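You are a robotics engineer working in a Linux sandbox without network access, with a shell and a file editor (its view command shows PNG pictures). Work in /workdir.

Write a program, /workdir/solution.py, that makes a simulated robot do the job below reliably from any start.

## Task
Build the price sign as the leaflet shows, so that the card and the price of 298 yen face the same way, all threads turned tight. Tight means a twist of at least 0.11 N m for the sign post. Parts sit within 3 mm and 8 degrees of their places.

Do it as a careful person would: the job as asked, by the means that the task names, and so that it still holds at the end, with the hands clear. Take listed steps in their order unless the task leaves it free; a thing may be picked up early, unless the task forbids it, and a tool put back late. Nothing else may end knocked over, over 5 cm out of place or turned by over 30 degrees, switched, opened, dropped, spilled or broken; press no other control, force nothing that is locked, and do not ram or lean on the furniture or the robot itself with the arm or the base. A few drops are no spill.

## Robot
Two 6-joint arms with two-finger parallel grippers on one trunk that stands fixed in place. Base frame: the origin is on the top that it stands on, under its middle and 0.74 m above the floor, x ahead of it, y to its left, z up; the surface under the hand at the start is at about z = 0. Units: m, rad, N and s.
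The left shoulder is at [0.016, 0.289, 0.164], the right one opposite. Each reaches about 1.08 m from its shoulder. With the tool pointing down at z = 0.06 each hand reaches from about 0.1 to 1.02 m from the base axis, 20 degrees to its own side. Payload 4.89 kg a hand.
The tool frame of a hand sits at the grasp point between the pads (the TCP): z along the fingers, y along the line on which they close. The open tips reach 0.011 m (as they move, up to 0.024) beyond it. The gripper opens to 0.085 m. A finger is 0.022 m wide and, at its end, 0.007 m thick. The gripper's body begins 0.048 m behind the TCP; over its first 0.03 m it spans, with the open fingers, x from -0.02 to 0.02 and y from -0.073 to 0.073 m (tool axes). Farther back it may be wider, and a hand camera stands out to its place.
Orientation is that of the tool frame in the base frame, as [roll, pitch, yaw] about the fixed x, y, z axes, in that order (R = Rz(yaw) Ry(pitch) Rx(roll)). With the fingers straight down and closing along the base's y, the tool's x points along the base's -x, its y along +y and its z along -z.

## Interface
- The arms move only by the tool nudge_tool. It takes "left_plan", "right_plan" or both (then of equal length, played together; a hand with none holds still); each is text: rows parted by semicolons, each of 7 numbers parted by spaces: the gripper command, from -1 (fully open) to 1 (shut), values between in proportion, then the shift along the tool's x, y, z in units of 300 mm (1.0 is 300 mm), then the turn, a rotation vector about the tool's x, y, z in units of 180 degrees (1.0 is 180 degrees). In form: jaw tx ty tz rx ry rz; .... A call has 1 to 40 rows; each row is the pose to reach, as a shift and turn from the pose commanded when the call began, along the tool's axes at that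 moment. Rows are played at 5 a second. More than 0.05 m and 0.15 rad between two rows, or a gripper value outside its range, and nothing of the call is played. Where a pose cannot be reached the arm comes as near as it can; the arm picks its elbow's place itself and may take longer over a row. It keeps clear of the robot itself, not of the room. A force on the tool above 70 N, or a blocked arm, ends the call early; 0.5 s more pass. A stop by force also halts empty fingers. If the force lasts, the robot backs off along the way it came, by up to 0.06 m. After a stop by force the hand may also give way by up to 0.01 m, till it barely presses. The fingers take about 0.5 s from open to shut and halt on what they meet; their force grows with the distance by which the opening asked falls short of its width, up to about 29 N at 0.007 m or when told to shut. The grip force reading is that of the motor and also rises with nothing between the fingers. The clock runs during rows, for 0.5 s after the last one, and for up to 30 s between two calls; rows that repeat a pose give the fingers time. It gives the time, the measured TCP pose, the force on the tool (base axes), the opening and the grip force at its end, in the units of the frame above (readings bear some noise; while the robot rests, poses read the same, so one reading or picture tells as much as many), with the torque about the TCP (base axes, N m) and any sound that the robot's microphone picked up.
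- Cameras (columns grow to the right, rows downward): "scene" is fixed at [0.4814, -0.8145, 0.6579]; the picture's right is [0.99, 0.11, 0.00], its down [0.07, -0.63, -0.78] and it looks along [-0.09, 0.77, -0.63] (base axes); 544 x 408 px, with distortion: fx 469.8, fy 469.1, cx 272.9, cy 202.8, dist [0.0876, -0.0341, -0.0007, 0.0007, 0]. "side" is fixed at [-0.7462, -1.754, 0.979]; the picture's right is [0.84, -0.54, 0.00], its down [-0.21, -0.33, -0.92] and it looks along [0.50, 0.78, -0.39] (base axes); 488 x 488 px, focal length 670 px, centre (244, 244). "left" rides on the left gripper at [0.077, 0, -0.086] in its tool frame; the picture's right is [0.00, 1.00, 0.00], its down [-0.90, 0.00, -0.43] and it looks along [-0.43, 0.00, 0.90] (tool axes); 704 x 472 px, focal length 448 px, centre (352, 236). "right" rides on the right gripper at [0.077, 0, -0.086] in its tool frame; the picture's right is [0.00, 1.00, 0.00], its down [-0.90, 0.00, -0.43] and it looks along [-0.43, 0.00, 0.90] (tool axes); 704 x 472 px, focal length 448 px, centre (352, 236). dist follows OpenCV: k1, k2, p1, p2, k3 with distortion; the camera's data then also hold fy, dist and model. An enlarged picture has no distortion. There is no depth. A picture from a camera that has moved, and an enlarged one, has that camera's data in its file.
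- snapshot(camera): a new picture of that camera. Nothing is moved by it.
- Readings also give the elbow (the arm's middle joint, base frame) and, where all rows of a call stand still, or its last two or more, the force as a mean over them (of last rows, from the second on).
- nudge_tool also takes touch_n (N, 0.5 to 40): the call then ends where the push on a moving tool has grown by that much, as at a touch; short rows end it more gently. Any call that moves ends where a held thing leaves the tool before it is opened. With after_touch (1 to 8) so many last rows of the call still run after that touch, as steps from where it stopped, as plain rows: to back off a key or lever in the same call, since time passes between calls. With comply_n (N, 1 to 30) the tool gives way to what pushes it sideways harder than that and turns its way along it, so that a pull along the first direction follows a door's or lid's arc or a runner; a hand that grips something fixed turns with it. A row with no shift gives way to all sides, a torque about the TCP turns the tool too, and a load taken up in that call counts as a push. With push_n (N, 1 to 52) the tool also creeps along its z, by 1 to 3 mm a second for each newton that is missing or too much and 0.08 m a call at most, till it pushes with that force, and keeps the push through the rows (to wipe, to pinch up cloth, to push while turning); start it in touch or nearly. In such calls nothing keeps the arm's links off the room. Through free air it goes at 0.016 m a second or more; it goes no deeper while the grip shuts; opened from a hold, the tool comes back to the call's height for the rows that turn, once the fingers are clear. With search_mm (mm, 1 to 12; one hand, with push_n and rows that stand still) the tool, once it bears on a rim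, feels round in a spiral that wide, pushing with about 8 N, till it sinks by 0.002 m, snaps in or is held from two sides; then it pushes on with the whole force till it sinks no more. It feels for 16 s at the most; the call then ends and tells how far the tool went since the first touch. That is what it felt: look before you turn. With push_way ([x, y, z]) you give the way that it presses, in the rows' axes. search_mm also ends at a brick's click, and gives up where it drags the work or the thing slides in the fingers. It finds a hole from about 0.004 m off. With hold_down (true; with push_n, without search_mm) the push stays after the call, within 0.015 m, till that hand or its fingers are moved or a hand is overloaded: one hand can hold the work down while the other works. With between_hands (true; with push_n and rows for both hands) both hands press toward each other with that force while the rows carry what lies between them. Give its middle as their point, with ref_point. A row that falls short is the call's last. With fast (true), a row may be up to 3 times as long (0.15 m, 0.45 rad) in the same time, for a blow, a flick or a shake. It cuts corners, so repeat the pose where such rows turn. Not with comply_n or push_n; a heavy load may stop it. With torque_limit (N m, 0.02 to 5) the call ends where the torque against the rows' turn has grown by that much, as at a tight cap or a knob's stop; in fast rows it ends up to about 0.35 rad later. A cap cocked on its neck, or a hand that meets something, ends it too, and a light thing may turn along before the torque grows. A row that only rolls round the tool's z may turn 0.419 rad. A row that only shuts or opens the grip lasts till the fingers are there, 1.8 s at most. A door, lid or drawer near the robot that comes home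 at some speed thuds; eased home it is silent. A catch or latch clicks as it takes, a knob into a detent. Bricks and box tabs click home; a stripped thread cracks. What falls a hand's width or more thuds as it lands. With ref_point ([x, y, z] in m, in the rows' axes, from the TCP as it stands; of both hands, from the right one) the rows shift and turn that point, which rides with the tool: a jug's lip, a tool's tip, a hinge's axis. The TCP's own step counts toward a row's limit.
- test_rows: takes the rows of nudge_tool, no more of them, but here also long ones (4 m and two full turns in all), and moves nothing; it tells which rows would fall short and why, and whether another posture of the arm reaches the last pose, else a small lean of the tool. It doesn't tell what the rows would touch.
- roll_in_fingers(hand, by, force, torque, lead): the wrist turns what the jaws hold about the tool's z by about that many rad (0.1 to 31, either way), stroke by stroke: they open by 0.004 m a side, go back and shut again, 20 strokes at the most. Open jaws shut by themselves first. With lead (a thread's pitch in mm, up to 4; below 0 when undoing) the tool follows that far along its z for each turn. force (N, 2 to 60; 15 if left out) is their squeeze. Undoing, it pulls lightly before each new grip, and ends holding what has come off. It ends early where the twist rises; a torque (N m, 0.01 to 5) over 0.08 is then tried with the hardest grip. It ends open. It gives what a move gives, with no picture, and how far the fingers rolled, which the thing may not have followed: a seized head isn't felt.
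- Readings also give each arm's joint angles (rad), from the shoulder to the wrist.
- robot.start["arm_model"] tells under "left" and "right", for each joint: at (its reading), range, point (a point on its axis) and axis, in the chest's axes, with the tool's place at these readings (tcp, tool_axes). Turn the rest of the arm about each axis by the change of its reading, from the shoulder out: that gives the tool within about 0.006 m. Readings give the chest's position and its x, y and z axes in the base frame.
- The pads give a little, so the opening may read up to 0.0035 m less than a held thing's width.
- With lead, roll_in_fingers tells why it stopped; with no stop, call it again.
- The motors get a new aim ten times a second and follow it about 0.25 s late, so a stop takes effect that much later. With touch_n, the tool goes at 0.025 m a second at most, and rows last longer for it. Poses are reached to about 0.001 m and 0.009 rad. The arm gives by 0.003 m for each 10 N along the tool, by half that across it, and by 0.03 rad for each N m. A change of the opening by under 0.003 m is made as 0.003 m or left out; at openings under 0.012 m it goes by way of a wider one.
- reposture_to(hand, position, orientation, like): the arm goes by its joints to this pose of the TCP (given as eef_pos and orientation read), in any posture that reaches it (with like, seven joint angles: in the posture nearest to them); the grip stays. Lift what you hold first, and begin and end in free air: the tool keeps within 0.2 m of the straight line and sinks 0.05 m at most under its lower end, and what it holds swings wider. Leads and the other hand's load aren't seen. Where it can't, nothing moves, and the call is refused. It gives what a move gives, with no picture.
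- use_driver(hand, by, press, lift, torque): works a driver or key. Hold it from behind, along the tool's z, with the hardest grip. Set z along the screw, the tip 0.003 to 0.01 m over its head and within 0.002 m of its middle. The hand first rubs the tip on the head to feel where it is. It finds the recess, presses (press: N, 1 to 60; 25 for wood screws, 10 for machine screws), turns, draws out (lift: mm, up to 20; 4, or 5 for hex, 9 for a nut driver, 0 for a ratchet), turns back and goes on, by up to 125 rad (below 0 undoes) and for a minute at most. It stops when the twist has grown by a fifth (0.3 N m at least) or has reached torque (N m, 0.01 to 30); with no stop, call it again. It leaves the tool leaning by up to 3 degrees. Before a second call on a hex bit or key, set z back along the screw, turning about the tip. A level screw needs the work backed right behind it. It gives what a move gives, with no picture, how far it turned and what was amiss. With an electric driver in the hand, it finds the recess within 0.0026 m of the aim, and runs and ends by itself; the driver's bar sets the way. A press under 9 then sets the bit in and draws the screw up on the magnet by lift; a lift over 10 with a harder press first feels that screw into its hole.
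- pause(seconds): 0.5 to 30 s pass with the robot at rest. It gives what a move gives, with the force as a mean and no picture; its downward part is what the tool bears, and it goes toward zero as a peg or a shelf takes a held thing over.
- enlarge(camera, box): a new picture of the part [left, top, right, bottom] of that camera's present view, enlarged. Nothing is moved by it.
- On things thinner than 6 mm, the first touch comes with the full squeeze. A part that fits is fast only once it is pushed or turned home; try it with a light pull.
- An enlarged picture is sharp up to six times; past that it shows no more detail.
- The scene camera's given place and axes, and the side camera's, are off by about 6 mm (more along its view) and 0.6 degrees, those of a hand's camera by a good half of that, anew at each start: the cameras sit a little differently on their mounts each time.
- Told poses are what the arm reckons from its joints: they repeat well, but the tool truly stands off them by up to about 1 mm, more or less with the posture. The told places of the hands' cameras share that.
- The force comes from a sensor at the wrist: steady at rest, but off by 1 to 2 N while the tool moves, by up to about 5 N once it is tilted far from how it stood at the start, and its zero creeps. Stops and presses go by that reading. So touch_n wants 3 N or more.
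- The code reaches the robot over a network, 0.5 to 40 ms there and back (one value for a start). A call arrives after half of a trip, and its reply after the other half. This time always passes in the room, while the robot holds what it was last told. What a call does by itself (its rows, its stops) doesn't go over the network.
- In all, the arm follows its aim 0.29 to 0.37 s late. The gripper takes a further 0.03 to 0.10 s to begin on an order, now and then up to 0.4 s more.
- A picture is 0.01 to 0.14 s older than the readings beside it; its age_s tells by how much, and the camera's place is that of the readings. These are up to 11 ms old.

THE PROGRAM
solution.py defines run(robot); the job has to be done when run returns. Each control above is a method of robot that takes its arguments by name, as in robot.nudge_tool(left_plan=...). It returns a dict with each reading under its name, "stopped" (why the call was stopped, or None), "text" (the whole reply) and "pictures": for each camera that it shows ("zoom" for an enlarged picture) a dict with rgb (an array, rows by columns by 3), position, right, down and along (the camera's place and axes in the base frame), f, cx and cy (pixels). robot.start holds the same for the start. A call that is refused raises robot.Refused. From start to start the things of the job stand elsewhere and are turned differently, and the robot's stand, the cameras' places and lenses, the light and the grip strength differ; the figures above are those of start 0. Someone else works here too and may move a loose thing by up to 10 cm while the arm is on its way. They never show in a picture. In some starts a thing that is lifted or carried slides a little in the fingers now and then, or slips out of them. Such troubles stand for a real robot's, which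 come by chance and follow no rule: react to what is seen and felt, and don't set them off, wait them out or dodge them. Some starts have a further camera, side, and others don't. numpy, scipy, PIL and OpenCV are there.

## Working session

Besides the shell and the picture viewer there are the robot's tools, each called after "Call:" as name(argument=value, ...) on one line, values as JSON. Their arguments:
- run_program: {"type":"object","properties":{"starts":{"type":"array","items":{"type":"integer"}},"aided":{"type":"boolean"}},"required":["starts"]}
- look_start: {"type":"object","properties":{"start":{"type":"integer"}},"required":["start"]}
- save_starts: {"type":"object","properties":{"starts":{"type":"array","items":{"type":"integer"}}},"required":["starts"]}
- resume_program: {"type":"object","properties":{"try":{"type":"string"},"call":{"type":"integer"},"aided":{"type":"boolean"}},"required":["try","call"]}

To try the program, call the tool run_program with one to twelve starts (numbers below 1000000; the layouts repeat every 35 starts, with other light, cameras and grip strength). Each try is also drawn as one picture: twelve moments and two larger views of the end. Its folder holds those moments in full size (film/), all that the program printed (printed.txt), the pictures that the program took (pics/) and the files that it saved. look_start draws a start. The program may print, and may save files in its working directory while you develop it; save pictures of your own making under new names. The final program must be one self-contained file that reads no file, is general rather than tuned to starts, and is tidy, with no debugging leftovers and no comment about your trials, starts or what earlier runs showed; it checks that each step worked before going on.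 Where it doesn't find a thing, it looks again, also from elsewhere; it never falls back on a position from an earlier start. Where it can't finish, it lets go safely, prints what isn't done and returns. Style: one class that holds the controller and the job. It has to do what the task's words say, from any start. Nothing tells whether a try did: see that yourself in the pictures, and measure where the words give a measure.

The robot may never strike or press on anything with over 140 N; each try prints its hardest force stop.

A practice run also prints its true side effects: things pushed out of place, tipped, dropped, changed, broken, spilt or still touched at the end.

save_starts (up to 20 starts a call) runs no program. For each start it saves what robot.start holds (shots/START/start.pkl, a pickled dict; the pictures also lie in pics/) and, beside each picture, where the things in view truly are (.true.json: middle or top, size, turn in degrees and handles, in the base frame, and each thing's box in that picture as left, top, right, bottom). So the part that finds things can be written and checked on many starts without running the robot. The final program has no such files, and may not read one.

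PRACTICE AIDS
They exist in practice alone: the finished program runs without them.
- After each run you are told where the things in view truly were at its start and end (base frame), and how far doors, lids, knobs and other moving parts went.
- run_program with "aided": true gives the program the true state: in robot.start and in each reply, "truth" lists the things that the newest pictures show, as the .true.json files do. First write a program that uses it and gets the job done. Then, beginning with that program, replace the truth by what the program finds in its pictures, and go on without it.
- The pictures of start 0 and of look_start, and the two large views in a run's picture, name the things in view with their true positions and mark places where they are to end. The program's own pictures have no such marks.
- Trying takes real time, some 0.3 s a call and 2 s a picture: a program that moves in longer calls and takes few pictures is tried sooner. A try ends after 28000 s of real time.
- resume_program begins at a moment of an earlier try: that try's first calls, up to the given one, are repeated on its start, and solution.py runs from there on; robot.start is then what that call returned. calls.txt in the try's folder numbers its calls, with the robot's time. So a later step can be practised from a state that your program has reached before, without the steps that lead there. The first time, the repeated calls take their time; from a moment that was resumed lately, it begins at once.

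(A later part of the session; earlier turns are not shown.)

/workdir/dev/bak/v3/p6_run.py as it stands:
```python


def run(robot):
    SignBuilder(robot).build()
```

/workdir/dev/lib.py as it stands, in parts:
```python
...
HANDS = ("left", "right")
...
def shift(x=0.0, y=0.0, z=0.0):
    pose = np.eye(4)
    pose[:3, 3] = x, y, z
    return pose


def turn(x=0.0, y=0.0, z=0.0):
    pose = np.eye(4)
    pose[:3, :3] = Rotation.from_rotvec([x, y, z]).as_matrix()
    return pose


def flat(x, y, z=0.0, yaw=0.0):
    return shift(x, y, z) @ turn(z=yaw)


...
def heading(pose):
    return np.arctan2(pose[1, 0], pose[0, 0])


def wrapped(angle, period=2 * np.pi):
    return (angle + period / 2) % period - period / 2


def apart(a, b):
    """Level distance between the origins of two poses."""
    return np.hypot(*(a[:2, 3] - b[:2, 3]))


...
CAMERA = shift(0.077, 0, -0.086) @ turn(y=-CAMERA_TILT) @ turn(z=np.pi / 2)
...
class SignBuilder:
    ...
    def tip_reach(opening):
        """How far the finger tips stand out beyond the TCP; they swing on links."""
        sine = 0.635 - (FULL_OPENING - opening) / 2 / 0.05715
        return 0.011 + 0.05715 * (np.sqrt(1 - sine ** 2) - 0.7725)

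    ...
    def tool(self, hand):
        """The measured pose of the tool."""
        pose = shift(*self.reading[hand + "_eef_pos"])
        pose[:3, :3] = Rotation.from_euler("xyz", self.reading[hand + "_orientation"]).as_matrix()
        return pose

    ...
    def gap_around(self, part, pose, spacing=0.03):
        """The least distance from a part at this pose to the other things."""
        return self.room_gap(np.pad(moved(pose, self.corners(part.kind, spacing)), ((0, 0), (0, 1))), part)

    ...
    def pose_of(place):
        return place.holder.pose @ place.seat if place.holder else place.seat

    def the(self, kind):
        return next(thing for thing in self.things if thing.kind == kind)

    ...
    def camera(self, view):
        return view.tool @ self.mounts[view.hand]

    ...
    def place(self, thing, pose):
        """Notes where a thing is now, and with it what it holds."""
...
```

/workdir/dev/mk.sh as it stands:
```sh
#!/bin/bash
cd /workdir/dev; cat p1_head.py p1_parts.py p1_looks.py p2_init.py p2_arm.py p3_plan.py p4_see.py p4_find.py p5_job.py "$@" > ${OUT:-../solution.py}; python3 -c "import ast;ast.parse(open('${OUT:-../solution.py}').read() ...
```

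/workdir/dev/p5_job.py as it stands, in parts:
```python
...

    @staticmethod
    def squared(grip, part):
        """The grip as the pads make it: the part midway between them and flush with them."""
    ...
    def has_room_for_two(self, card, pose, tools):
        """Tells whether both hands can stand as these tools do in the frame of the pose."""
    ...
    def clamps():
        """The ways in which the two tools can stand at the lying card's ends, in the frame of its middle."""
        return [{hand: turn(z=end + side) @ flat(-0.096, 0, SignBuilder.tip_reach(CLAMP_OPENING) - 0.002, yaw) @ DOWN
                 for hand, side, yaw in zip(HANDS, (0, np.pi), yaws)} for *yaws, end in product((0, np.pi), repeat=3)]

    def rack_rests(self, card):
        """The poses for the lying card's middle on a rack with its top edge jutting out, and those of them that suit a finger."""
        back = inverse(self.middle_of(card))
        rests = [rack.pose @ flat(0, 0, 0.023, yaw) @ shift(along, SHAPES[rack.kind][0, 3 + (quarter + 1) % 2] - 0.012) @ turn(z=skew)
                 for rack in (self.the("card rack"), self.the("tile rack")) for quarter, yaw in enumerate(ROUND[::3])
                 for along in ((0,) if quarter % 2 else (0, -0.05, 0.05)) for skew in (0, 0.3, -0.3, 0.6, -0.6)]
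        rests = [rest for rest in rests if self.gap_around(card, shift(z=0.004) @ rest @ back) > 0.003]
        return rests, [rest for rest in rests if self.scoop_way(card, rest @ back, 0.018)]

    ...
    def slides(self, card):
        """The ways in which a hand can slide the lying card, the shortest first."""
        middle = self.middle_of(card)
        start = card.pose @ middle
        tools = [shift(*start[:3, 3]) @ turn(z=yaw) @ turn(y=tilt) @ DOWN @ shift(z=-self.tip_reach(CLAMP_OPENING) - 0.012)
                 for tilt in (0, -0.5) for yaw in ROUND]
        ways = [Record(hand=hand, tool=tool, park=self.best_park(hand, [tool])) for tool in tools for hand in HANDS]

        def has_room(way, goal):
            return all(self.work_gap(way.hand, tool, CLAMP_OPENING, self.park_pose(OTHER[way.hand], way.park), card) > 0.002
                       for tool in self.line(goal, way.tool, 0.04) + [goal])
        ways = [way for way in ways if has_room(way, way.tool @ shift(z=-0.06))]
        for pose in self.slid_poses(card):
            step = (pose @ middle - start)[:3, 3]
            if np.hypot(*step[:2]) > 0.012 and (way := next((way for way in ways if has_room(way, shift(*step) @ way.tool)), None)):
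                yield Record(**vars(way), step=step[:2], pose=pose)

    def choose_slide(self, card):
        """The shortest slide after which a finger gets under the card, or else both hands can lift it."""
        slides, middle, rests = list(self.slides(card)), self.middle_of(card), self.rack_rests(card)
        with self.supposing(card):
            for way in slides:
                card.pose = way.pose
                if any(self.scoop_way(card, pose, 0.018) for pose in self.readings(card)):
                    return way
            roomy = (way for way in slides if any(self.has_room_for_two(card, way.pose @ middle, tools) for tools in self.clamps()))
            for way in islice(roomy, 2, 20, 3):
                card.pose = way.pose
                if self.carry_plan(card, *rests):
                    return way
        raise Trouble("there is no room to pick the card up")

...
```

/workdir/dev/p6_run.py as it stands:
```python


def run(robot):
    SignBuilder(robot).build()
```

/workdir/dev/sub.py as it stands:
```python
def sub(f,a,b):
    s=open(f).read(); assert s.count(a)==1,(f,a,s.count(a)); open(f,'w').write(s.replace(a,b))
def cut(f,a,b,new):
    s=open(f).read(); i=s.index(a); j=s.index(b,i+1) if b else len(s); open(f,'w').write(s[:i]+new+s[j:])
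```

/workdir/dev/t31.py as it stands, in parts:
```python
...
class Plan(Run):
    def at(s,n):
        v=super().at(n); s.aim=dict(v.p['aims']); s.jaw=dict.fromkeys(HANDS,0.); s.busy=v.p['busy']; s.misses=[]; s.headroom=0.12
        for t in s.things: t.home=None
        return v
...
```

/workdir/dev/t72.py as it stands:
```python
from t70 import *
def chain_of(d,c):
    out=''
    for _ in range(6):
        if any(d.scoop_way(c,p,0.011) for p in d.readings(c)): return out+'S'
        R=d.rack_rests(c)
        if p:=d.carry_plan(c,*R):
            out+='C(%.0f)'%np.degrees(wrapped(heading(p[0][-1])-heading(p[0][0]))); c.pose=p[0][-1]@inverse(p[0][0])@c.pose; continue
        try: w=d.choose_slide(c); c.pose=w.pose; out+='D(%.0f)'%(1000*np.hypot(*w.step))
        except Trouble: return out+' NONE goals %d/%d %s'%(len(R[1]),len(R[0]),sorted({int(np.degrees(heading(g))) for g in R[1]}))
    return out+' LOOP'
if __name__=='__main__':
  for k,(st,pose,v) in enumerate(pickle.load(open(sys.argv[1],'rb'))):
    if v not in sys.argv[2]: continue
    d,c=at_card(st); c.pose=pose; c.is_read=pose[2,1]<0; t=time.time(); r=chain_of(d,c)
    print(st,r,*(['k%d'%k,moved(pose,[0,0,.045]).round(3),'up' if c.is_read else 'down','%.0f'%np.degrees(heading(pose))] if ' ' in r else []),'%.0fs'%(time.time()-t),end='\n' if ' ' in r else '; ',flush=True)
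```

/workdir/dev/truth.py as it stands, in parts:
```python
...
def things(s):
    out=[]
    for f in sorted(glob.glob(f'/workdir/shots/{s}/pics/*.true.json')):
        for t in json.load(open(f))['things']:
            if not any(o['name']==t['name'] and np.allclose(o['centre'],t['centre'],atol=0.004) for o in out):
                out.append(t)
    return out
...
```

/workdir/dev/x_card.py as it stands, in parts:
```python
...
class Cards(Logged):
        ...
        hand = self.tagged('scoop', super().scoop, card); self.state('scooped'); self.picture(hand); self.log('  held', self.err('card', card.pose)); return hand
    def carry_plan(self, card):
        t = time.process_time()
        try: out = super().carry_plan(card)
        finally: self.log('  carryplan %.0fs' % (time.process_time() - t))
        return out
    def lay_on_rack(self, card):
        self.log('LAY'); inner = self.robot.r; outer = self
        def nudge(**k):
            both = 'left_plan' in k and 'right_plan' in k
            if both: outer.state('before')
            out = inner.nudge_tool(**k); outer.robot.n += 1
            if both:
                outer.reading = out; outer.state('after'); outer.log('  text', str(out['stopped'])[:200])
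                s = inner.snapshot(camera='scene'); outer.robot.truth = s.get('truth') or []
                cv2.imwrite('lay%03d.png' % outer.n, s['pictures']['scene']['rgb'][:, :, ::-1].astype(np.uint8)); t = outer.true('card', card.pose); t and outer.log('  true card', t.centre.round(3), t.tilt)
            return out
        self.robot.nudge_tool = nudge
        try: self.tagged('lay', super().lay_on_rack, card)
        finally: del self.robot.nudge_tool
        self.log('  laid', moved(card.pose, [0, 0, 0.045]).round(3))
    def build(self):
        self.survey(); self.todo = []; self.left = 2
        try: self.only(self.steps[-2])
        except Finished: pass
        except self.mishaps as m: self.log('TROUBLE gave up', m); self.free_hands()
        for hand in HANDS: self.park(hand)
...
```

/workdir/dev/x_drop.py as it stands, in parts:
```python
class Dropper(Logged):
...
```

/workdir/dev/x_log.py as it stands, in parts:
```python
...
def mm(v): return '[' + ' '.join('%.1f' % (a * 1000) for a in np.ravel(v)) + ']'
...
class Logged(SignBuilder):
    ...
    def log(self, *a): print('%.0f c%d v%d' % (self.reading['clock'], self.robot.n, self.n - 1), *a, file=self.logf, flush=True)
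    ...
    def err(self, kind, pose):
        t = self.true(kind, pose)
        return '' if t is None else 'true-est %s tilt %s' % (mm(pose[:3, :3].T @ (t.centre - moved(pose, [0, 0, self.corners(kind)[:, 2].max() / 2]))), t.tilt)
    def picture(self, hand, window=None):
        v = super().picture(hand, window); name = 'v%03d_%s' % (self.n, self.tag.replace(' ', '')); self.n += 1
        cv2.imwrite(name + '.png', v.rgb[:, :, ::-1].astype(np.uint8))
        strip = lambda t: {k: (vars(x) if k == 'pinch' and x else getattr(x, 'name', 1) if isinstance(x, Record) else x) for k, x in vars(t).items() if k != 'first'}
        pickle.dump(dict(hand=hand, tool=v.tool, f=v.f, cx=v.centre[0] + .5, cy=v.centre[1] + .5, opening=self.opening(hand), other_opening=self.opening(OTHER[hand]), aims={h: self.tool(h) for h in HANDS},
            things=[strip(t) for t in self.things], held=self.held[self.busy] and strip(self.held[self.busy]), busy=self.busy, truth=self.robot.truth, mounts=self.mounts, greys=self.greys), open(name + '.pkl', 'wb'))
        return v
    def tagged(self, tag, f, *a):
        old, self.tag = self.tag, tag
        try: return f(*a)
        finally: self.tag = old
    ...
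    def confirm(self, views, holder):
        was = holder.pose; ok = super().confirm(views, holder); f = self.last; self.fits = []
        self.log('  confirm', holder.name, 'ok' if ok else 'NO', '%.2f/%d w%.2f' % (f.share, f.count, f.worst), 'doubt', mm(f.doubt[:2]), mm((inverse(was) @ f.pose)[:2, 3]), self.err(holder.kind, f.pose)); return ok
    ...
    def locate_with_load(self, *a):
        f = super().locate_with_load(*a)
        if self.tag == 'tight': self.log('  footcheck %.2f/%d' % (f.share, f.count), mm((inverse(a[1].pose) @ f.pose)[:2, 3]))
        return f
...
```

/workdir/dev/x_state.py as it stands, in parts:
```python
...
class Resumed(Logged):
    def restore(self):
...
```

```bash
cd /workdir/dev; python3 - <<'E'
from sub import sub
sub('p5_job.py','''        rests = [rest for rest in rests if self.gap_around(card, shift(z=0.004) @ rest @ back) > 0.003]
''','''        rests = [rest for rest in rests if self.gap_around(card, shift(z=0.004) @ rest @ back) > 0.003 and self.can_clamp(card, rest)]
''')
sub('p5_job.py','''    @staticmethod
    def clamps():''','''    def clamps(self):''')
sub('p5_job.py','SignBuilder.tip_reach(CLAMP','self.tip_reach(CLAMP')
sub('p5_job.py','''    def rack_rests(self, card):
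        """The poses for the lying card's middle on a rack with its top edge jutting out, and those of them that suit a finger."""
''','''    def can_clamp(self, card, pose):
        return any(self.has_room_for_two(card, pose, tools) for tools in self.clamps())

    def rack_rests(self, card):
        """Where both hands can lay the card's middle on a rack with its top edge jutting out, and where a finger then gets under it."""
''')
sub('p5_job.py','''            roomy = (way for way in slides if any(self.has_room_for_two(card, way.pose @ middle, tools) for tools in self.clamps()))
            for way in islice(roomy, 2, 20, 3):
''','''            for way in islice((way for way in slides if self.can_clamp(card, way.pose @ middle)), 2, 60, 5):
''')
E
OUT=lib.py ./mk.sh x_log.py; export OMP_NUM_THREADS=1; (timeout 560 python3 t72.py f0.pkl X > g0.txt 2>&1 &) ; timeout 560 python3 t72.py f1.pkl X > g1.txt 2>&1; for i in $(seq 40); do pgrep -f "python3 t72" | grep -qv $$ && [ $(pgrep -fc "^python3 t72") -gt 0 ] && sleep 3; done; cat g0.txt g1.txt; echo; sed -n '61,$p' x_log.py | cut -c1-170 | head -50
```

```text
0 D(25)C(10)S 15s; 4 D(40)S 7s; 4 D(160)S 11s; 6 D(60)S 9s; 8 D(20)C(-90)D(40)S 27s; 8 C(-31)D(45)S 12s; 8 D(50)C(-8)S 9s; 10 D(40)C(0)S 13s; 12 C(89)C(-1)S 6s; 14 C(130)D(140)S 17s; 14 D(15)S 9s; 16 D(70)S 19s; 18 D(60)C(38)S 17s; 20 D(45)C(126)D(15)S 25s; 20 C(122)D(15)S 13s; 24 C(108)C(38)S 8s; 24 D(15)S 11s; 1 C(-35)S 1s; 3 D(85)S 12s; 5 D(15)S 8s; 7 D(20)C(24) NONE goals 14/33 [-96, -79, -62, -45, -44] k9 [0.537 0.372 0.018] up 129 43s
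7 D(120)S 8s; 13 C(104)C(56)S 7s; 15 D(85)C(8)S 13s; 17 D(15)C(11)S 19s; 19 C(-37)C(138)D(25)C(42)S 20s; 23 C(83)S 3s; 25 D(55)S 12s; 25 D(35)S 11s; 27 D(30)C(-3)S 11s; 27 D(15)S 10s; 29 C(54)S 3s; 29 C(73)S 3s; 33 D(70)S 12s; 33 D(20)S 9s; 33 D(30)C(38)S 22s; 
    def take(self, part, target): return self.tagged(part.name + '_first', super().take, part, target)
    def put(self, h, place): return self.tagged(self.held[h].name + '_held', super().put, h, place)
    def find_load(self, view, h):
        part = self.held[h]; f = super().find_load(view, h); c = inverse(part.grip) @ f.grip; self.fits = []
        self.log('  load' if view.hand == h else '  side', '%.2f/%d' % (f.share, f.count), mm(c[[0, 2], 3]), '%.1fdeg' % np.degrees(rotation_vector(c)[1]), self.err(part.
    def second_look(self, h, place, final):
        n = self.n; self.tagged(self.held[h].name + '_side', super().second_look, h, place, final)
        if n == self.n: self.log('  NO SIDE VIEW')
    def feel_in(self, h):
        t = self.tool(h); super().feel_in(h); self.log('  FELT', mm((self.tool(h) - t)[:3, 3]), str(self.reading['stopped'])[29:90])
    def insert(self, h, goal, entry):
        ok = super().insert(h, goal, entry)
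        if not ok: self.log('  INSERT FAILED')
        return ok
    def confirm(self, views, holder):
        was = holder.pose; ok = super().confirm(views, holder); f = self.last; self.fits = []
        self.log('  confirm', holder.name, 'ok' if ok else 'NO', '%.2f/%d w%.2f' % (f.share, f.count, f.worst), 'doubt', mm(f.doubt[:2]), mm((inverse(was) @ f.pose)[:2, 3
    def seek_holder(self, holder, views):
        self.log('SEEKHOLDER', holder.name); self.tagged('holder', super().seek_holder, holder, views)
    def choose_grasp(self, part, goal, stops, tries, least):
        way = super().choose_grasp(part, goal, stops, tries, least)
        way and tries > 3 and self.log('grasp', part.name, way.hand, 'tilt %.0f' % np.degrees(np.arccos(-way.grip[2, 2].clip(-1, 1))), 'w%.0f lean %.0f' % (way.pinch.widt
    def play(self, hand, poses, **options):
        stopped = super().play(hand, poses, **options)
        if stopped and 'as much as was asked' not in stopped and 'search_mm' not in options: self.log('  STOP', stopped[:110])
        sound = {k: v for k, v in self.reading.items() if 'sound' in k or 'heard' in k or 'mic' in k}
        if sound: self.log('  SOUND', sound)
        return stopped
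    def lower(self, h, goal, force):
        left = super().lower(h, goal, force); self.log('  lowered', force, 'left %.1f' % (left * 1000), '' if self.reading['stopped'] else 'NOSTOP'); return left
    def mean_twist(self, h, post, count):
        t = super().mean_twist(h, post, count)
        if count > 2: self.tw.append([t])
        else: self.tw[-1].append(t)
        return t
    def tighten(self, post):
        self.tw = []
        try: self.tagged('tight', super().tighten, post)
        finally: self.log('  tight', self.busy, ' | '.join('z%.2f n%d ' % (tw[0], len(tw) - 1) + ' '.join('%.0f' % (100 * (t - tw[0])) for t in tw[1:][-8:]) for tw in sel
    def locate_with_load(self, *a):
        f = super().locate_with_load(*a)
        if self.tag == 'tight': self.log('  footcheck %.2f/%d' % (f.share, f.count), mm((inverse(a[1].pose) @ f.pose)[:2, 3]))
        return f
    def run_down(self, h, post):
        z = self.tool(h)[2, 3]; super().run_down(h, post); self.log('  rundown', mm(self.tool(h)[2, 3] - z), self.reading['stopped'][:60])
    def align(self, view, holder, least):
        was = view.tool; ok = super().align(view, holder, least); f = self.last; self.fits = []
        if self.tag == 'inspect': self.log('  align', 'ok' if ok else 'NO', '%.2f/%d' % (f.share, f.count), mm((inverse(holder.pose) @ f.pose)[:3, 3]), self.err(holder.ki
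        return ok
    def sits(self, views, part, *a):
```

```bash
cd /workdir/dev; python3 - <<'E'
from sub import sub
sub('x_card.py','''    def carry_plan(self, card):
        t = time.process_time()
        try: out = super().carry_plan(card)
        finally: self.log('  carryplan %.0fs' % (time.process_time() - t))
        return out
    def lay_on_rack(self, card):
        self.log('LAY');''','''    def choose_slide(self, card):
        t = time.process_time(); way = super().choose_slide(card)
        self.log('SLIDE', way.hand, mm(way.step), 'tilt %.2f' % way.tool[2, 2], '%.0fs' % (time.process_time() - t)); return way
    def slide(self, card):
        self.tagged('slide', super().slide, card); self.picture(self.busy); self.log('  slid', self.err('card', card.pose))
    def lay_on_rack(self, card, *a):
        self.log('LAY turn %.0f' % np.degrees(wrapped(heading(a[0][-1]) - heading(a[0][0]))));''')
sub('x_card.py',"super().lay_on_rack, card)","super().lay_on_rack, card, *a)")
E
cat > x_rest.py <<'E'
class Rest(Resumed):
    put = SignBuilder.put
    def survey(self):
        self.restore()
        for step in self.steps[:-2]:
            step.holder = self.sign; step.is_done = True
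            step.part = min((t for t in self.things if t.name == step.name), key=lambda t: apart(t.pose, self.pose_of(step)))
        self.steps[-2].part = self.the('card')
def run(robot):
    SignBuilder.build(Rest(robot))
E
./mk.sh x_log.py x_card.py x_blob.py x_state.py x_rest.py; cat g0.txt | tail -c 200
```

```text
40)C(0)S 13s; 12 C(89)C(-1)S 6s; 14 C(130)D(140)S 17s; 14 D(15)S 9s; 16 D(70)S 19s; 18 D(60)C(38)S 17s; 20 D(45)C(126)D(15)S 25s; 20 C(122)D(15)S 13s; 24 C(108)C(38)S 8s; 24 D(15)S 11s; 26 D(15)S 9s; 
```

Call:
resume_program(try="054_start449", call=365, aided=true)

```text
start 449: the program ran to its end; ended at 2073 s after 93 calls; force stops 0; side effects: none; picture: runs/058_start449/film.png
truly, at the start (base frame, m): spacer tube middle [0.145, -0.175, 0.026], turned -44.0 degrees; red end cap middle [0.198, -0.311, 0.013], turned -62.0 degrees; spacer tube middle [0.279, -0.266, 0.026], turned 6.0 degrees; red end cap middle [0.234, -0.378, 0.013], turned -24.0 degrees; black price rail middle [0.243, 0.103, 0.011], turned 89.0 degrees; red card rail middle [0.169, 0.033, 0.011], turned 93.0 degrees; yen tile middle [0.306, 0.41, 0.034], turned -89.0 degrees; eight tile middle [0.308, 0.31, 0.034], turned -89.0 degrees; two tile middle [0.309, 0.26, 0.034], turned -89.0 degrees; nine tile middle [0.31, 0.21, 0.034], turned -89.0 degrees; croquette card middle [0.427, 0.286, 0.051], turned -60.0 degrees; orange offer flag middle [0.395, -0.52, 0.033], turned -115.0 degrees; sign post middle [0.373, -0.206, 0.088], turned 104.0 degrees; sign post middle [0.392, -0.284, 0.088], turned 104.0 degrees; price sign leaflet middle [0.637, -0.187, 0.133], turned -83.0 degrees; peg block middle [0.382, -0.245, 0.012], turned -76.0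 degrees
truly, at the end (base frame, m): spacer tube middle [0.36, 0.116, 0.098], turned -44.0 degrees; red end cap middle [0.36, 0.116, 0.159], turned -63.0 degrees; spacer tube middle [0.359, -0.094, 0.098], turned 7.0 degrees; red end cap middle [0.359, -0.095, 0.159], turned 10.0 degrees; black price rail middle [0.359, 0.011, 0.061], turned 90.0 degrees; red card rail middle [0.359, 0.011, 0.135], turned 90.0 degrees; yen tile middle [0.359, -0.053, 0.084], turned -90.0 degrees; eight tile middle [0.36, -0.01, 0.084], turned -90.0 degrees; two tile middle [0.36, 0.076, 0.084], turned -90.0 degrees; nine tile middle [0.36, 0.033, 0.084], turned -90.0 degrees; croquette card middle [0.35, 0.236, 0.018], turned -68.0 degrees; orange offer flag middle [0.395, -0.52, 0.033], turned -115.0 degrees; sign post middle [0.36, 0.116, 0.086], turned 104.0 degrees; sign post middle [0.359, -0.094, 0.086], turned 89.0 degrees; tasting cup middle [0.344, -0.78, 0.025], turned 90.0 degrees; tasting cup middle [0.262, -0.78, 0.025], turned 90.0 degrees
card: the foot is nowhere to be seen
card: the foot is nowhere to be seen
card: the foot is nowhere to be seen
card: the foot is nowhere to be seen
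Giving up: the card could not be mounted.
Not done: card, flag.
```

```bash
cd /workdir/dev; ./mk.sh p6_run.py; head -12 ../runs/058_start449/log.txt | cut -c1-160; ls -l --time-style=full-iso ../runs/058_start449/v000* ../runs/058_start449/v03[0-9]*.png | awk '{print $7,$9}' | head -3; sed -n '/def confirm/,/def oddness/p' p4_find.py; grep -n "greys" p*.py | cut -c1-200; cat t31.py | cut -c1-200 | head -30
```

```text
939 c1 v-1 SEEK card
939 c1 v-1 SEEKHOLDER foot
944 c3 v0   confirm foot NO 0.24/169 w0.00 doubt [0.4 0.1] [-0.3 0.8] true-est [0.3 -0.3 0.5] tilt 0
952 c5 v1   confirm foot NO 0.14/323 w0.00 doubt [0.3 0.1] [-0.5 0.2] true-est [0.5 0.3 0.5] tilt 0
952 c5 v1   confirm foot NO 0.40/327 w0.00 doubt [0.1 0.0] [0.0 0.0] true-est [-7.2 -5.1 0.5] tilt 0
967 c7 v2   confirm foot NO 0.23/499 w0.11 doubt [0.1 0.1] [-2.5 -1.6] true-est [2.5 2.2 0.5] tilt 0
967 c7 v2   confirm foot NO 0.29/496 w0.12 doubt [0.1 0.0] [-0.0 -0.0] true-est [1.9 6.5 0.5] tilt 0
987 c9 v3   confirm foot NO 0.22/536 w0.09 doubt [0.1 0.1] [-2.5 -1.6] true-est [2.5 2.1 0.5] tilt 0
987 c9 v3   confirm foot NO 0.26/544 w0.12 doubt [0.1 0.0] [-0.0 -0.0] true-est [1.8 6.5 0.5] tilt 0
1014 c11 v4   confirm foot NO 0.21/598 w0.09 doubt [0.1 0.1] [-2.3 -1.5] true-est [2.2 2.0 0.5] tilt 0
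1014 c11 v4   confirm foot NO 0.27/603 w0.09 doubt [0.1 0.0] [-0.0 -0.0] true-est [1.8 6.5 0.5] tilt 0
1046 c13 v5   confirm foot NO 0.21/634 w0.09 doubt [0.1 0.1] [-2.1 -1.4] true-est [2.0 1.9 0.5] tilt 0
08:22:36.913749487 ../runs/058_start449/v000_holder.pkl
08:22:36.909875333 ../runs/058_start449/v000_holder.png
08:44:25.345937884 ../runs/058_start449/v030_holder.png
    def confirm(self, views, holder):
        """Tells whether the pictures show the holder and its load about where they were, and notes just where."""
        fit = self.locate_with_load(views, holder, (0.002, 0.002, 0, 0, 0, 0.02), 0.005)
        if fit.share > 0.5 and fit.worst > 0.3 and fit.doubt[:2].max() < 0.001:
            self.place(holder, fit.pose)
            return True
        return False

    def align(self, view, holder, least_share):
        """Corrects the place that a picture was taken from by a holder whose own is known; tells whether it shows there."""
        fit = self.locate_with_load([view], holder, (0.002, 0.002, 0.001, 0, 0, 0.005), 0.004)
        if fit.share > least_share:
            view.tool = holder.pose @ inverse(fit.pose) @ view.tool
        return fit.share > least_share

    def track(self, views, holder):
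        """Tells whether the pictures show the holder where it was, or two or more of them at a new place."""
        if self.confirm(views, holder):
            return True
        if len(views) < 2:
            return False
        last = holder.pose

        def best_fit(guesses):
            fits = [self.locate_with_load(views, holder, (0.008, 0.008, 0, 0, 0, 0.08), 0.012, guess) for guess in guesses]
            return max(fits, key=lambda fit: fit.share * (fit.count > 20)).pose
        found = self.search(views, holder.kind, np.eye(4), (last[:2, 3] - 0.28, last[:2, 3] + 0.28), holder, 14)[:3]
        pose = best_fit([last] + [fit.pose @ turn(z=np.pi * (fit.pose[:3, 0] @ last[:3, 0] < 0)) for fit in found])
        # A holder whose ends are hidden looks much the same further along.
        self.place(holder, best_fit(pose @ shift(along) for along in (0, 0.022, -0.022, 0.044, -0.044)))
        if self.confirm(views, holder):
            return True
        self.place(holder, last)
        return False

    def seek_holder(self, holder, views):
        for _ in chain([None], self.more_views(views, holder.pose[:3, 3].copy())):
            if views and self.track(views, holder):
                return
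        raise Trouble(f"the {holder.name} is nowhere to be seen")

    def oddness(self, thing, pose):
p2_init.py:15:        self.greys = dict.fromkeys(HANDS, np.full(3, 140.0))
p4_find.py:6:            colours = cv2.GaussianBlur(view.rgb, (0, 0), 0.7) / self.greys[view.hand]
p4_find.py:8:            greys = sparse[(sparse.min(2) > 0.5) & (np.ptp(sparse, axis=2) < 0.08)]
p4_find.py:9:            colours /= np.median(greys) if len(greys) else 1.0
p4_see.py:43:        return np.stack(planes, -1) / self.greys[view.hand]
p4_see.py:212:        greys = [view.rgb[(view.rgb.min(2) > 70) & (np.ptp(view.rgb, axis=2) < 0.25 * view.rgb.max(2))] for view in views]
p4_see.py:213:        self.greys[hand] = np.median(np.vstack(greys), axis=0)
from off import *
class Plan(Run):
    def at(s,n):
        v=super().at(n); s.aim=dict(v.p['aims']); s.jaw=dict.fromkeys(HANDS,0.); s.busy=v.p['busy']; s.misses=[]; s.headroom=0.12
        for t in s.things: t.home=None
        return v
    def opening(s,h): return 0.04
    def target(s,name): st=next(x for x in STEPS if x[0]==name); return Record(holder=s.sign,seat=shift(st[1],0,st[2]),entry=st[3])
def desc(w): return w and '%s w%.0f h%.0f tilt %.0f lean %.0f gap %.3f %s'%(w.hand,w.pinch.width*1e3,w.pinch.frame[2,3]*1e3,np.degrees(np.arccos(-w.grip[2,2].clip(-1,1))),np.degrees(np.arccos(-w.tool[
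if __name__=='__main__':
    r=Plan('026_start16'); r.at(65); p=r.get('tile yen'); T=r.target('tile yen'); print(p.pose[:3,2],p.pose[:3,3])
    ways=list(islice(r.rated_grasps(p,r.pose_of(T)),16)); print(len(r.grasps(p)),len(ways))
    for w in ways[:16:2]:
        with r.supposing(p):
            h=w.hand; r.suppose_parked(h,w.park); r.held[h],r.aim[h]=p,shift(z=0.03)@w.tool; p.grip,p.pinch=w.grip,w.pinch
            spots=list(islice(r.free_spots(h,p,[FALLEN['tile'][0]@turn(z=y) for y in (0,np.pi)]),200)); roomy=[x for x in spots if r.placing(h,p,p,x.seat,[0])[1]>0.008]
            print(desc(w),len(spots),len(roomy),max([r.placing(h,p,p,x.seat,[0])[1] for x in spots[:40]],default=0))
```

```bash
cd /workdir/dev; cat > t73.py <<'E'
from t31 import *
r=Plan('058_start449'); V=[r.at(n) for n in range(6)]; r.at(0); sign=r.things[0]
print([ (v.hand[0],r.confirm([v],sign)) for v in V])
for h in HANDS:
    W=[v for v in V if v.hand==h]
    if W: r.greys[h]=np.median(np.vstack([v.rgb[(v.rgb.min(2)>70)&(np.ptp(v.rgb,axis=2)<0.25*v.rgb.max(2))] for v in W]),axis=0)
print(r.greys,[ (r.confirm([v],sign), round(r.locate_with_load([v],sign,(0.002,0.002,0,0,0,0.02),0.005).share,2)) for v in V])
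E
timeout 200 python3 t73.py; cat > x_carddrop.py <<'E'
class CardDrop(Logged):
    first = 4
    put, build = Dropper.put, SignBuilder.build
    def survey(self):
        super().survey(); self.todo = ['card']
Logged = CardDrop
E
./mk.sh x_log.py x_drop.py x_card.py x_carddrop.py
```

```text
[('r', False), ('r', False), ('r', False), ('r', False), ('r', True), ('r', False)]
{'left': array([140., 140., 140.]), 'right': array([ 91., 102., 109.], dtype=float32)} [(False, np.float64(0.42)), (False, np.float64(0.13)), (False, np.float64(0.38)), (False, np.float64(0.05)), (True, np.float64(0.8)), (False, np.float64(0.13))]
```

```bash
cd /workdir/dev; cat >> t73.py <<'E'
def rate(p):
    r.mounts['right']=CAMERA@shift(*p[:3])@turn(*p[3:])
    return np.mean([r.locate_with_load([v],sign,(0.002,0.002,0,0,0,0.02),0.005,flat(0.3595,0.011,0,-np.pi/2)).share for v in V[:4]])
r.place(sign,flat(0.3595,0.011,0,-np.pi/2))
for v in V:
    f=r.locate_with_load([v],sign,(0.005,0.005,0.005,0.01,0.01,0.02),0.008); C=r.camera(v) if isinstance(r.camera(v),np.ndarray) else None
    print(round(f.share,2),f.count,mm(C[:3,:3].T@(f.pose-sign.pose)[:3,3]) if C is not None else '')
E
timeout 200 python3 t73.py | tail -6
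```

```text
0.6 153.0 [2.1 -1.2 -9.2]
0.3 163.0 [9.9 -2.2 5.9]
0.91 156.0 [4.2 0.3 -9.4]
0.22 11.0 [-1.0 -3.1 -2.5]
0.91 59.0 [2.5 -1.3 -8.4]
0.8 33.0 [5.2 -0.1 -2.7]
```

Call:
run_program(starts=[449,358,364,370,444,453,354,363], aided=true)

```text
start 449: the program ran to its end; ended at 1265 s after 464 calls; force stops 0; side effects: none; picture: runs/059_start449/film.png
truly, at the start (base frame, m): spacer tube middle [0.145, -0.175, 0.026], turned -44.0 degrees; red end cap middle [0.198, -0.311, 0.013], turned -62.0 degrees; spacer tube middle [0.279, -0.266, 0.026], turned 6.0 degrees; red end cap middle [0.234, -0.378, 0.013], turned -24.0 degrees; black price rail middle [0.243, 0.103, 0.011], turned 89.0 degrees; red card rail middle [0.169, 0.033, 0.011], turned 93.0 degrees; yen tile middle [0.306, 0.41, 0.034], turned -89.0 degrees; eight tile middle [0.308, 0.31, 0.034], turned -89.0 degrees; two tile middle [0.309, 0.26, 0.034], turned -89.0 degrees; nine tile middle [0.31, 0.21, 0.034], turned -89.0 degrees; croquette card middle [0.427, 0.286, 0.051], turned -60.0 degrees; orange offer flag middle [0.395, -0.52, 0.033], turned -115.0 degrees; sign post middle [0.373, -0.206, 0.088], turned 104.0 degrees; sign post middle [0.392, -0.284, 0.088], turned 104.0 degrees; price sign leaflet middle [0.637, -0.187, 0.133], turned -83.0 degrees; peg block middle [0.382, -0.245, 0.012], turned -76.0 degrees
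truly, at the end (base frame, m): spacer tube middle [0.36, 0.115, 0.098], turned -44.0 degrees; red end cap middle [0.359, 0.115, 0.159], turned -62.0 degrees; spacer tube middle [0.359, -0.095, 0.098], turned 7.0 degrees; red end cap middle [0.36, -0.095, 0.159], turned 7.0 degrees; black price rail middle [0.359, 0.01, 0.061], turned 90.0 degrees; red card rail middle [0.359, 0.01, 0.135], turned 90.0 degrees; yen tile middle [0.359, -0.054, 0.084], turned -90.0 degrees; eight tile middle [0.359, -0.012, 0.084], turned -90.0 degrees; two tile middle [0.359, 0.075, 0.084], turned -90.0 degrees; nine tile middle [0.359, 0.032, 0.084], turned -90.0 degrees; croquette card middle [0.36, 0.009, 0.175], turned -90.0 degrees; orange offer flag middle [0.36, 0.009, 0.241], turned 91.0 degrees; sign post middle [0.359, 0.115, 0.086], turned 120.0 degrees; sign post middle [0.359, -0.095, 0.086], turned 90.0 degrees; tasting cup middle [0.344, -0.78, 0.025], turned 90.0 degrees; tasting cup middle [0.262, -0.78, 0.025], turned 90.0 degrees

start 358: the program ran to its end; ended at 1032 s after 391 calls; force stops 0; side effects: none; picture: runs/059_start358/film.png
truly, at the start (base frame, m): spacer tube middle [0.158, -0.006, 0.026], turned -173.0 degrees; red end cap middle [0.407, -0.383, 0.013], turned -31.0 degrees; spacer tube middle [0.241, -0.074, 0.026], turned 1.0 degrees; red end cap middle [0.313, -0.375, 0.013], turned 92.0 degrees; black price rail middle [0.16, 0.229, 0.011], turned -125.0 degrees; red card rail middle [0.117, -0.235, 0.011], turned 110.0 degrees; yen tile middle [0.3, 0.394, 0.034], turned -82.0 degrees; eight tile middle [0.314, 0.295, 0.034], turned -82.0 degrees; two tile middle [0.321, 0.246, 0.034], turned -82.0 degrees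; nine tile middle [0.328, 0.196, 0.034], turned -82.0 degrees; croquette card middle [0.49, 0.17, 0.051], turned -70.0 degrees; orange offer flag middle [0.239, -0.293, 0.033], turned -149.0 degrees; sign post middle [0.382, -0.213, 0.088], turned 104.0 degrees; sign post middle [0.401, -0.291, 0.088], turned 104.0 degrees; price sign leaflet middle [0.623, -0.174, 0.133], turned -81.0 degrees; card rack middle [0.491, 0.171, 0.01], turned -70.0 degrees
truly, at the end (base frame, m): spacer tube middle [0.36, -0.095, 0.098], turned -172.0 degrees; red end cap middle [0.36, -0.095, 0.159], turned -61.0 degrees; spacer tube middle [0.36, 0.114, 0.098], turned 1.0 degrees; red end cap middle [0.36, 0.115, 0.159], turned 62.0 degrees; black price rail middle [0.36, 0.01, 0.061], turned -90.0 degrees; red card rail middle [0.36, 0.01, 0.135], turned 90.0 degrees; yen tile middle [0.36, -0.055, 0.084], turned -90.0 degrees; eight tile middle [0.36, -0.011, 0.084], turned -90.0 degrees; two tile middle [0.36, 0.075, 0.084], turned -90.0 degrees; nine tile middle [0.36, 0.031, 0.084], turned -90.0 degrees; croquette card middle [0.36, 0.009, 0.175], turned -90.0 degrees; orange offer flag middle [0.36, 0.01, 0.241], turned -90.0 degrees; sign post middle [0.36, 0.115, 0.086], turned 121.0 degrees; sign post middle [0.36, -0.095, 0.086], turned 90.0 degrees; tasting cup middle [0.344, -0.78, 0.025], turned 90.0 degrees; tasting cup middle [0.262, -0.78, 0.025], turned 90.0 degrees

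start 364: the program ran to its end; ended at 1262 s after 518 calls; force stops 0; side effects: none; picture: runs/059_start364/film.png
truly, at the start (base frame, m): spacer tube middle [0.265, -0.031, 0.026], turned -109.0 degrees; red end cap middle [0.364, -0.256, 0.013], turned -112.0 degrees; spacer tube middle [0.48, -0.011, 0.026], turned -16.0 degrees; red end cap middle [0.315, -0.497, 0.013], turned -90.0 degrees; black price rail middle [0.11, 0.218, 0.011], turned -124.0 degrees; red card rail middle [0.288, -0.343, 0.011], turned -86.0 degrees; yen tile middle [0.268, 0.344, 0.034], turned -88.0 degrees; eight tile middle [0.272, 0.244, 0.034], turned -88.0 degrees; two tile middle [0.273, 0.194, 0.034], turned -88.0 degrees; nine tile middle [0.275, 0.144, 0.034], turned -88.0 degrees; croquette card middle [0.357, 0.305, 0.051], turned -90.0 degrees; orange offer flag middle [0.412, -0.388, 0.033], turned 55.0 degrees; sign post middle [0.439, -0.218, 0.088], turned 104.0 degrees; sign post middle [0.458, -0.296, 0.088], turned 104.0 degrees; price sign leaflet middle [0.642, -0.189, 0.133], turned -90.0 degrees; peg block middle [0.449, -0.257, 0.012], turned -76.0 degrees
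truly, at the end (base frame, m): spacer tube middle [0.36, 0.116, 0.098], turned -78.0 degrees; red end cap middle [0.36, 0.116, 0.159], turned -142.0 degrees; spacer tube middle [0.36, -0.094, 0.098], turned 14.0 degrees; red end cap middle [0.36, -0.094, 0.159], turned 61.0 degrees; black price rail middle [0.36, 0.011, 0.061], turned -90.0 degrees; red card rail middle [0.36, 0.011, 0.135], turned -90.0 degrees; yen tile middle [0.36, -0.054, 0.084], turned -90.0 degrees; eight tile middle [0.36, -0.01, 0.084], turned -90.0 degrees; two tile middle [0.36, 0.076, 0.084], turned -90.0 degrees; nine tile middle [0.36, 0.033, 0.084], turned -90.0 degrees; croquette card middle [0.36, 0.01, 0.175], turned -90.0 degrees; orange offer flag middle [0.359, 0.011, 0.241], turned 90.0 degrees; sign post middle [0.36, 0.116, 0.086], turned 119.0 degrees; sign post middle [0.36, -0.094, 0.086], turned 90.0 degrees; tasting cup middle [0.344, -0.78, 0.025], turned 90.0 degrees; tasting cup middle [0.262, -0.78, 0.025], turned 90.0 degrees

start 370: the program ran to its end; ended at 1096 s after 419 calls; force stops 0; side effects: none; picture: runs/059_start370/film.png
truly, at the start (base frame, m): spacer tube middle [0.401, -0.127, 0.026], turned -150.0 degrees; red end cap middle [0.235, -0.185, 0.013], turned 26.0 degrees; spacer tube middle [0.322, -0.187, 0.026], turned -103.0 degrees; red end cap middle [0.306, -0.375, 0.013], turned 11.0 degrees; black price rail middle [0.181, 0.06, 0.011], turned 108.0 degrees; red card rail middle [0.464, 0.102, 0.011], turned -89.0 degrees; yen tile middle [0.286, 0.446, 0.034], turned -81.0 degrees; eight tile middle [0.301, 0.348, 0.034], turned -81.0 degrees; two tile middle [0.309, 0.298, 0.034], turned -81.0 degrees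; nine tile middle [0.317, 0.249, 0.034], turned -81.0 degrees; croquette card middle [0.417, 0.352, 0.051], turned -105.0 degrees; orange offer flag middle [0.283, -0.312, 0.033], turned 96.0 degrees; sign post middle [0.487, -0.128, 0.088], turned 92.0 degrees; sign post middle [0.49, -0.208, 0.088], turned 92.0 degrees; price sign leaflet middle [0.64, -0.195, 0.133], turned -91.0 degrees; card rack middle [0.419, 0.352, 0.01], turned -105.0 degrees
truly, at the end (base frame, m): spacer tube middle [0.358, 0.166, 0.098], turned -160.0 degrees; red end cap middle [0.358, 0.166, 0.159], turned -3.0 degrees; spacer tube middle [0.36, -0.044, 0.098], turned -75.0 degrees; red end cap middle [0.361, -0.044, 0.159], turned -18.0 degrees; black price rail middle [0.359, 0.062, 0.061], turned 91.0 degrees; red card rail middle [0.36, 0.06, 0.135], turned -89.0 degrees; yen tile middle [0.36, -0.002, 0.084], turned -89.0 degrees; eight tile middle [0.36, 0.04, 0.084], turned -89.0 degrees; two tile middle [0.359, 0.126, 0.084], turned -89.0 degrees; nine tile middle [0.359, 0.083, 0.084], turned -89.0 degrees; croquette card middle [0.36, 0.061, 0.175], turned -89.0 degrees; orange offer flag middle [0.36, 0.061, 0.241], turned -89.0 degrees; sign post middle [0.358, 0.166, 0.086], turned 88.0 degrees; sign post middle [0.36, -0.044, 0.086], turned 121.0 degrees; tasting cup middle [0.344, -0.73, 0.025], turned 90.0 degrees; tasting cup middle [0.262, -0.73, 0.025], turned 90.0 degrees

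start 444: the program ran to its end; ended at 1167 s after 433 calls; force stops 0; side effects: none; picture: runs/059_start444/film.png
truly, at the start (base frame, m): spacer tube middle [0.474, -0.126, 0.026], turned -158.0 degrees; red end cap middle [0.112, -0.09, 0.013], turned 104.0 degrees; spacer tube middle [0.395, -0.448, 0.026], turned 172.0 degrees; red end cap middle [0.347, -0.432, 0.013], turned 53.0 degrees; black price rail middle [0.22, 0.1, 0.011], turned -110.0 degrees; red card rail middle [0.116, -0.288, 0.011], turned -11.0 degrees; yen tile middle [0.325, 0.408, 0.034], turned -88.0 degrees; eight tile middle [0.329, 0.308, 0.034], turned -88.0 degrees; two tile middle [0.332, 0.258, 0.034], turned -88.0 degrees; nine tile middle [0.334, 0.208, 0.034], turned -88.0 degrees; croquette card middle [0.54, 0.175, 0.051], turned -99.0 degrees; orange offer flag middle [0.457, -0.076, 0.033], turned -169.0 degrees; sign post middle [0.431, -0.254, 0.088], turned 108.0 degrees; sign post middle [0.456, -0.33, 0.088], turned 108.0 degrees; card rack middle [0.541, 0.175, 0.01], turned -99.0 degrees; price sign leaflet middle [0.622, -0.226, 0.133], turned -88.0 degrees
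truly, at the end (base frame, m): spacer tube middle [0.359, 0.117, 0.098], turned 171.0 degrees; red end cap middle [0.358, 0.117, 0.159], turned 104.0 degrees; spacer tube middle [0.359, -0.092, 0.098], turned -98.0 degrees; red end cap middle [0.359, -0.093, 0.159], turned 168.0 degrees; black price rail middle [0.358, 0.013, 0.061], turned -90.0 degrees; red card rail middle [0.358, 0.012, 0.135], turned 90.0 degrees; yen tile middle [0.359, -0.052, 0.084], turned -90.0 degrees; eight tile middle [0.358, -0.008, 0.084], turned -90.0 degrees; two tile middle [0.358, 0.077, 0.084], turned -90.0 degrees; nine tile middle [0.358, 0.034, 0.084], turned -90.0 degrees; croquette card middle [0.359, 0.013, 0.175], turned -90.0 degrees; orange offer flag middle [0.359, 0.011, 0.241], turned 90.0 degrees; sign post middle [0.358, 0.117, 0.086], turned 124.0 degrees; sign post middle [0.359, -0.093, 0.086], turned 91.0 degrees; tasting cup middle [0.344, -0.78, 0.025], turned 90.0 degrees; tasting cup middle [0.262, -0.78, 0.025], turned 90.0 degrees

start 453: the program ran to its end; ended at 1137 s after 477 calls; force stops 0; side effects: none; picture: runs/059_start453/film.png
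truly, at the start (base frame, m): spacer tube middle [0.253, 0.051, 0.026], turned -77.0 degrees; red end cap middle [0.397, -0.105, 0.013], turned -92.0 degrees; spacer tube middle [0.397, -0.373, 0.026], turned 122.0 degrees; red end cap middle [0.193, -0.378, 0.013], turned -149.0 degrees; black price rail middle [0.136, 0.037, 0.011], turned 73.0 degrees; red card rail middle [0.245, -0.152, 0.011], turned -105.0 degrees; yen tile middle [0.246, 0.422, 0.034], turned -97.0 degrees; eight tile middle [0.234, 0.323, 0.034], turned -97.0 degrees; two tile middle [0.228, 0.273, 0.034], turned -97.0 degrees; nine tile middle [0.222, 0.224, 0.034], turned -97.0 degrees; croquette card middle [0.494, 0.236, 0.051], turned -62.0 degrees; orange offer flag middle [0.226, -0.317, 0.033], turned -113.0 degrees; sign post middle [0.346, -0.19, 0.088], turned 94.0 degrees; sign post middle [0.352, -0.269, 0.088], turned 94.0 degrees; price sign leaflet middle [0.597, -0.14, 0.133], turned -92.0 degrees; card rack middle [0.495, 0.236, 0.01], turned -62.0 degrees
truly, at the end (base frame, m): spacer tube middle [0.359, 0.165, 0.098], turned -77.0 degrees; red end cap middle [0.359, 0.165, 0.159], turned 88.0 degrees; spacer tube middle [0.36, -0.045, 0.098], turned -147.0 degrees; red end cap middle [0.36, -0.045, 0.159], turned 60.0 degrees; black price rail middle [0.36, 0.059, 0.061], turned 90.0 degrees; red card rail middle [0.359, 0.06, 0.135], turned -90.0 degrees; yen tile middle [0.36, -0.006, 0.084], turned -90.0 degrees; eight tile middle [0.36, 0.038, 0.084], turned -90.0 degrees; two tile middle [0.359, 0.124, 0.084], turned -90.0 degrees; nine tile middle [0.36, 0.08, 0.084], turned -90.0 degrees; croquette card middle [0.359, 0.06, 0.175], turned -90.0 degrees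; orange offer flag middle [0.359, 0.06, 0.241], turned -90.0 degrees; sign post middle [0.359, 0.165, 0.086], turned 102.0 degrees; sign post middle [0.36, -0.045, 0.086], turned 121.0 degrees; tasting cup middle [0.344, -0.73, 0.025], turned 90.0 degrees; tasting cup middle [0.262, -0.73, 0.025], turned 90.0 degrees

start 354: the program ran to its end; ended at 1058 s after 437 calls; force stops 0; side effects: none; picture: runs/059_start354/film.png
truly, at the start (base frame, m): spacer tube middle [0.15, -0.054, 0.026], turned -14.0 degrees; red end cap middle [0.304, -0.169, 0.013], turned -166.0 degrees; spacer tube middle [0.355, -0.321, 0.026], turned 109.0 degrees; red end cap middle [0.46, 0.009, 0.013], turned -157.0 degrees; black price rail middle [0.099, 0.203, 0.011], turned 32.0 degrees; red card rail middle [0.249, -0.024, 0.011], turned -92.0 degrees; yen tile middle [0.233, 0.542, 0.034], turned -75.0 degrees; eight tile middle [0.259, 0.445, 0.034], turned -75.0 degrees; two tile middle [0.273, 0.397, 0.034], turned -75.0 degrees; nine tile middle [0.286, 0.349, 0.034], turned -75.0 degrees; croquette card middle [0.431, 0.412, 0.051], turned -123.0 degrees; orange offer flag middle [0.327, -0.112, 0.033], turned -37.0 degrees; sign post middle [0.442, -0.126, 0.088], turned 92.0 degrees; sign post middle [0.444, -0.206, 0.088], turned 92.0 degrees; price sign leaflet middle [0.62, -0.037, 0.133], turned -98.0 degrees; card rack middle [0.432, 0.412, 0.01], turned -123.0 degrees
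truly, at the end (base frame, m): spacer tube middle [0.361, 0.216, 0.098], turned -15.0 degrees; red end cap middle [0.359, 0.006, 0.159], turned -166.0 degrees; spacer tube middle [0.359, 0.005, 0.098], turned 78.0 degrees; red end cap middle [0.361, 0.216, 0.159], turned 172.0 degrees; black price rail middle [0.36, 0.111, 0.061], turned 90.0 degrees; red card rail middle [0.36, 0.11, 0.135], turned -91.0 degrees; yen tile middle [0.36, 0.047, 0.084], turned -90.0 degrees; eight tile middle [0.36, 0.09, 0.084], turned -90.0 degrees; two tile middle [0.36, 0.175, 0.084], turned -90.0 degrees; nine tile middle [0.36, 0.133, 0.084], turned -90.0 degrees; croquette card middle [0.36, 0.111, 0.175], turned -91.0 degrees; orange offer flag middle [0.36, 0.11, 0.241], turned 90.0 degrees; sign post middle [0.36, 0.215, 0.086], turned 120.0 degrees; sign post middle [0.359, 0.006, 0.086], turned 121.0 degrees; tasting cup middle [0.344, -0.68, 0.025], turned 90.0 degrees; clay teapot middle [0.193, -0.807, 0.032], turned 0.0 degrees

start 363: the program ran to its end; ended at 1208 s after 474 calls; force stops 0; side effects: none; picture: runs/059_start363/film.png
truly, at the start (base frame, m): spacer tube middle [0.465, 0.072, 0.026], turned -172.0 degrees; red end cap middle [0.368, -0.191, 0.013], turned 17.0 degrees; spacer tube middle [0.343, -0.236, 0.026], turned 9.0 degrees; red end cap middle [0.239, -0.189, 0.013], turned 5.0 degrees; black price rail middle [0.125, 0.14, 0.011], turned 103.0 degrees; red card rail middle [0.046, -0.188, 0.011], turned 98.0 degrees; yen tile middle [0.338, 0.444, 0.034], turned -100.0 degrees; eight tile middle [0.32, 0.345, 0.034], turned -100.0 degrees; two tile middle [0.311, 0.296, 0.034], turned -100.0 degrees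; nine tile middle [0.303, 0.247, 0.034], turned -100.0 degrees; croquette card middle [0.463, 0.261, 0.051], turned -72.0 degrees; orange offer flag middle [0.229, -0.3, 0.033], turned -178.0 degrees; sign post middle [0.433, -0.181, 0.088], turned 101.0 degrees; sign post middle [0.448, -0.26, 0.088], turned 101.0 degrees; price sign leaflet middle [0.64, -0.192, 0.133], turned -96.0 degrees; peg block middle [0.441, -0.221, 0.012], turned -79.0 degrees
truly, at the end (base frame, m): spacer tube middle [0.36, 0.114, 0.098], turned 159.0 degrees; red end cap middle [0.359, 0.115, 0.159], turned -43.0 degrees; spacer tube middle [0.359, -0.095, 0.098], turned 11.0 degrees; red end cap middle [0.359, -0.095, 0.159], turned -24.0 degrees; black price rail middle [0.359, 0.01, 0.061], turned 90.0 degrees; red card rail middle [0.359, 0.01, 0.135], turned 90.0 degrees; yen tile middle [0.358, -0.054, 0.084], turned -90.0 degrees; eight tile middle [0.359, -0.012, 0.084], turned -90.0 degrees; two tile middle [0.359, 0.074, 0.084], turned -90.0 degrees; nine tile middle [0.359, 0.031, 0.084], turned -90.0 degrees; croquette card middle [0.359, 0.01, 0.175], turned -90.0 degrees; orange offer flag middle [0.359, 0.009, 0.241], turned 90.0 degrees; sign post middle [0.359, 0.115, 0.086], turned 120.0 degrees; sign post middle [0.359, -0.095, 0.086], turned 90.0 degrees; tasting cup middle [0.344, -0.78, 0.025], turned 90.0 degrees; tasting cup middle [0.262, -0.78, 0.025], turned 90.0 degrees
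```

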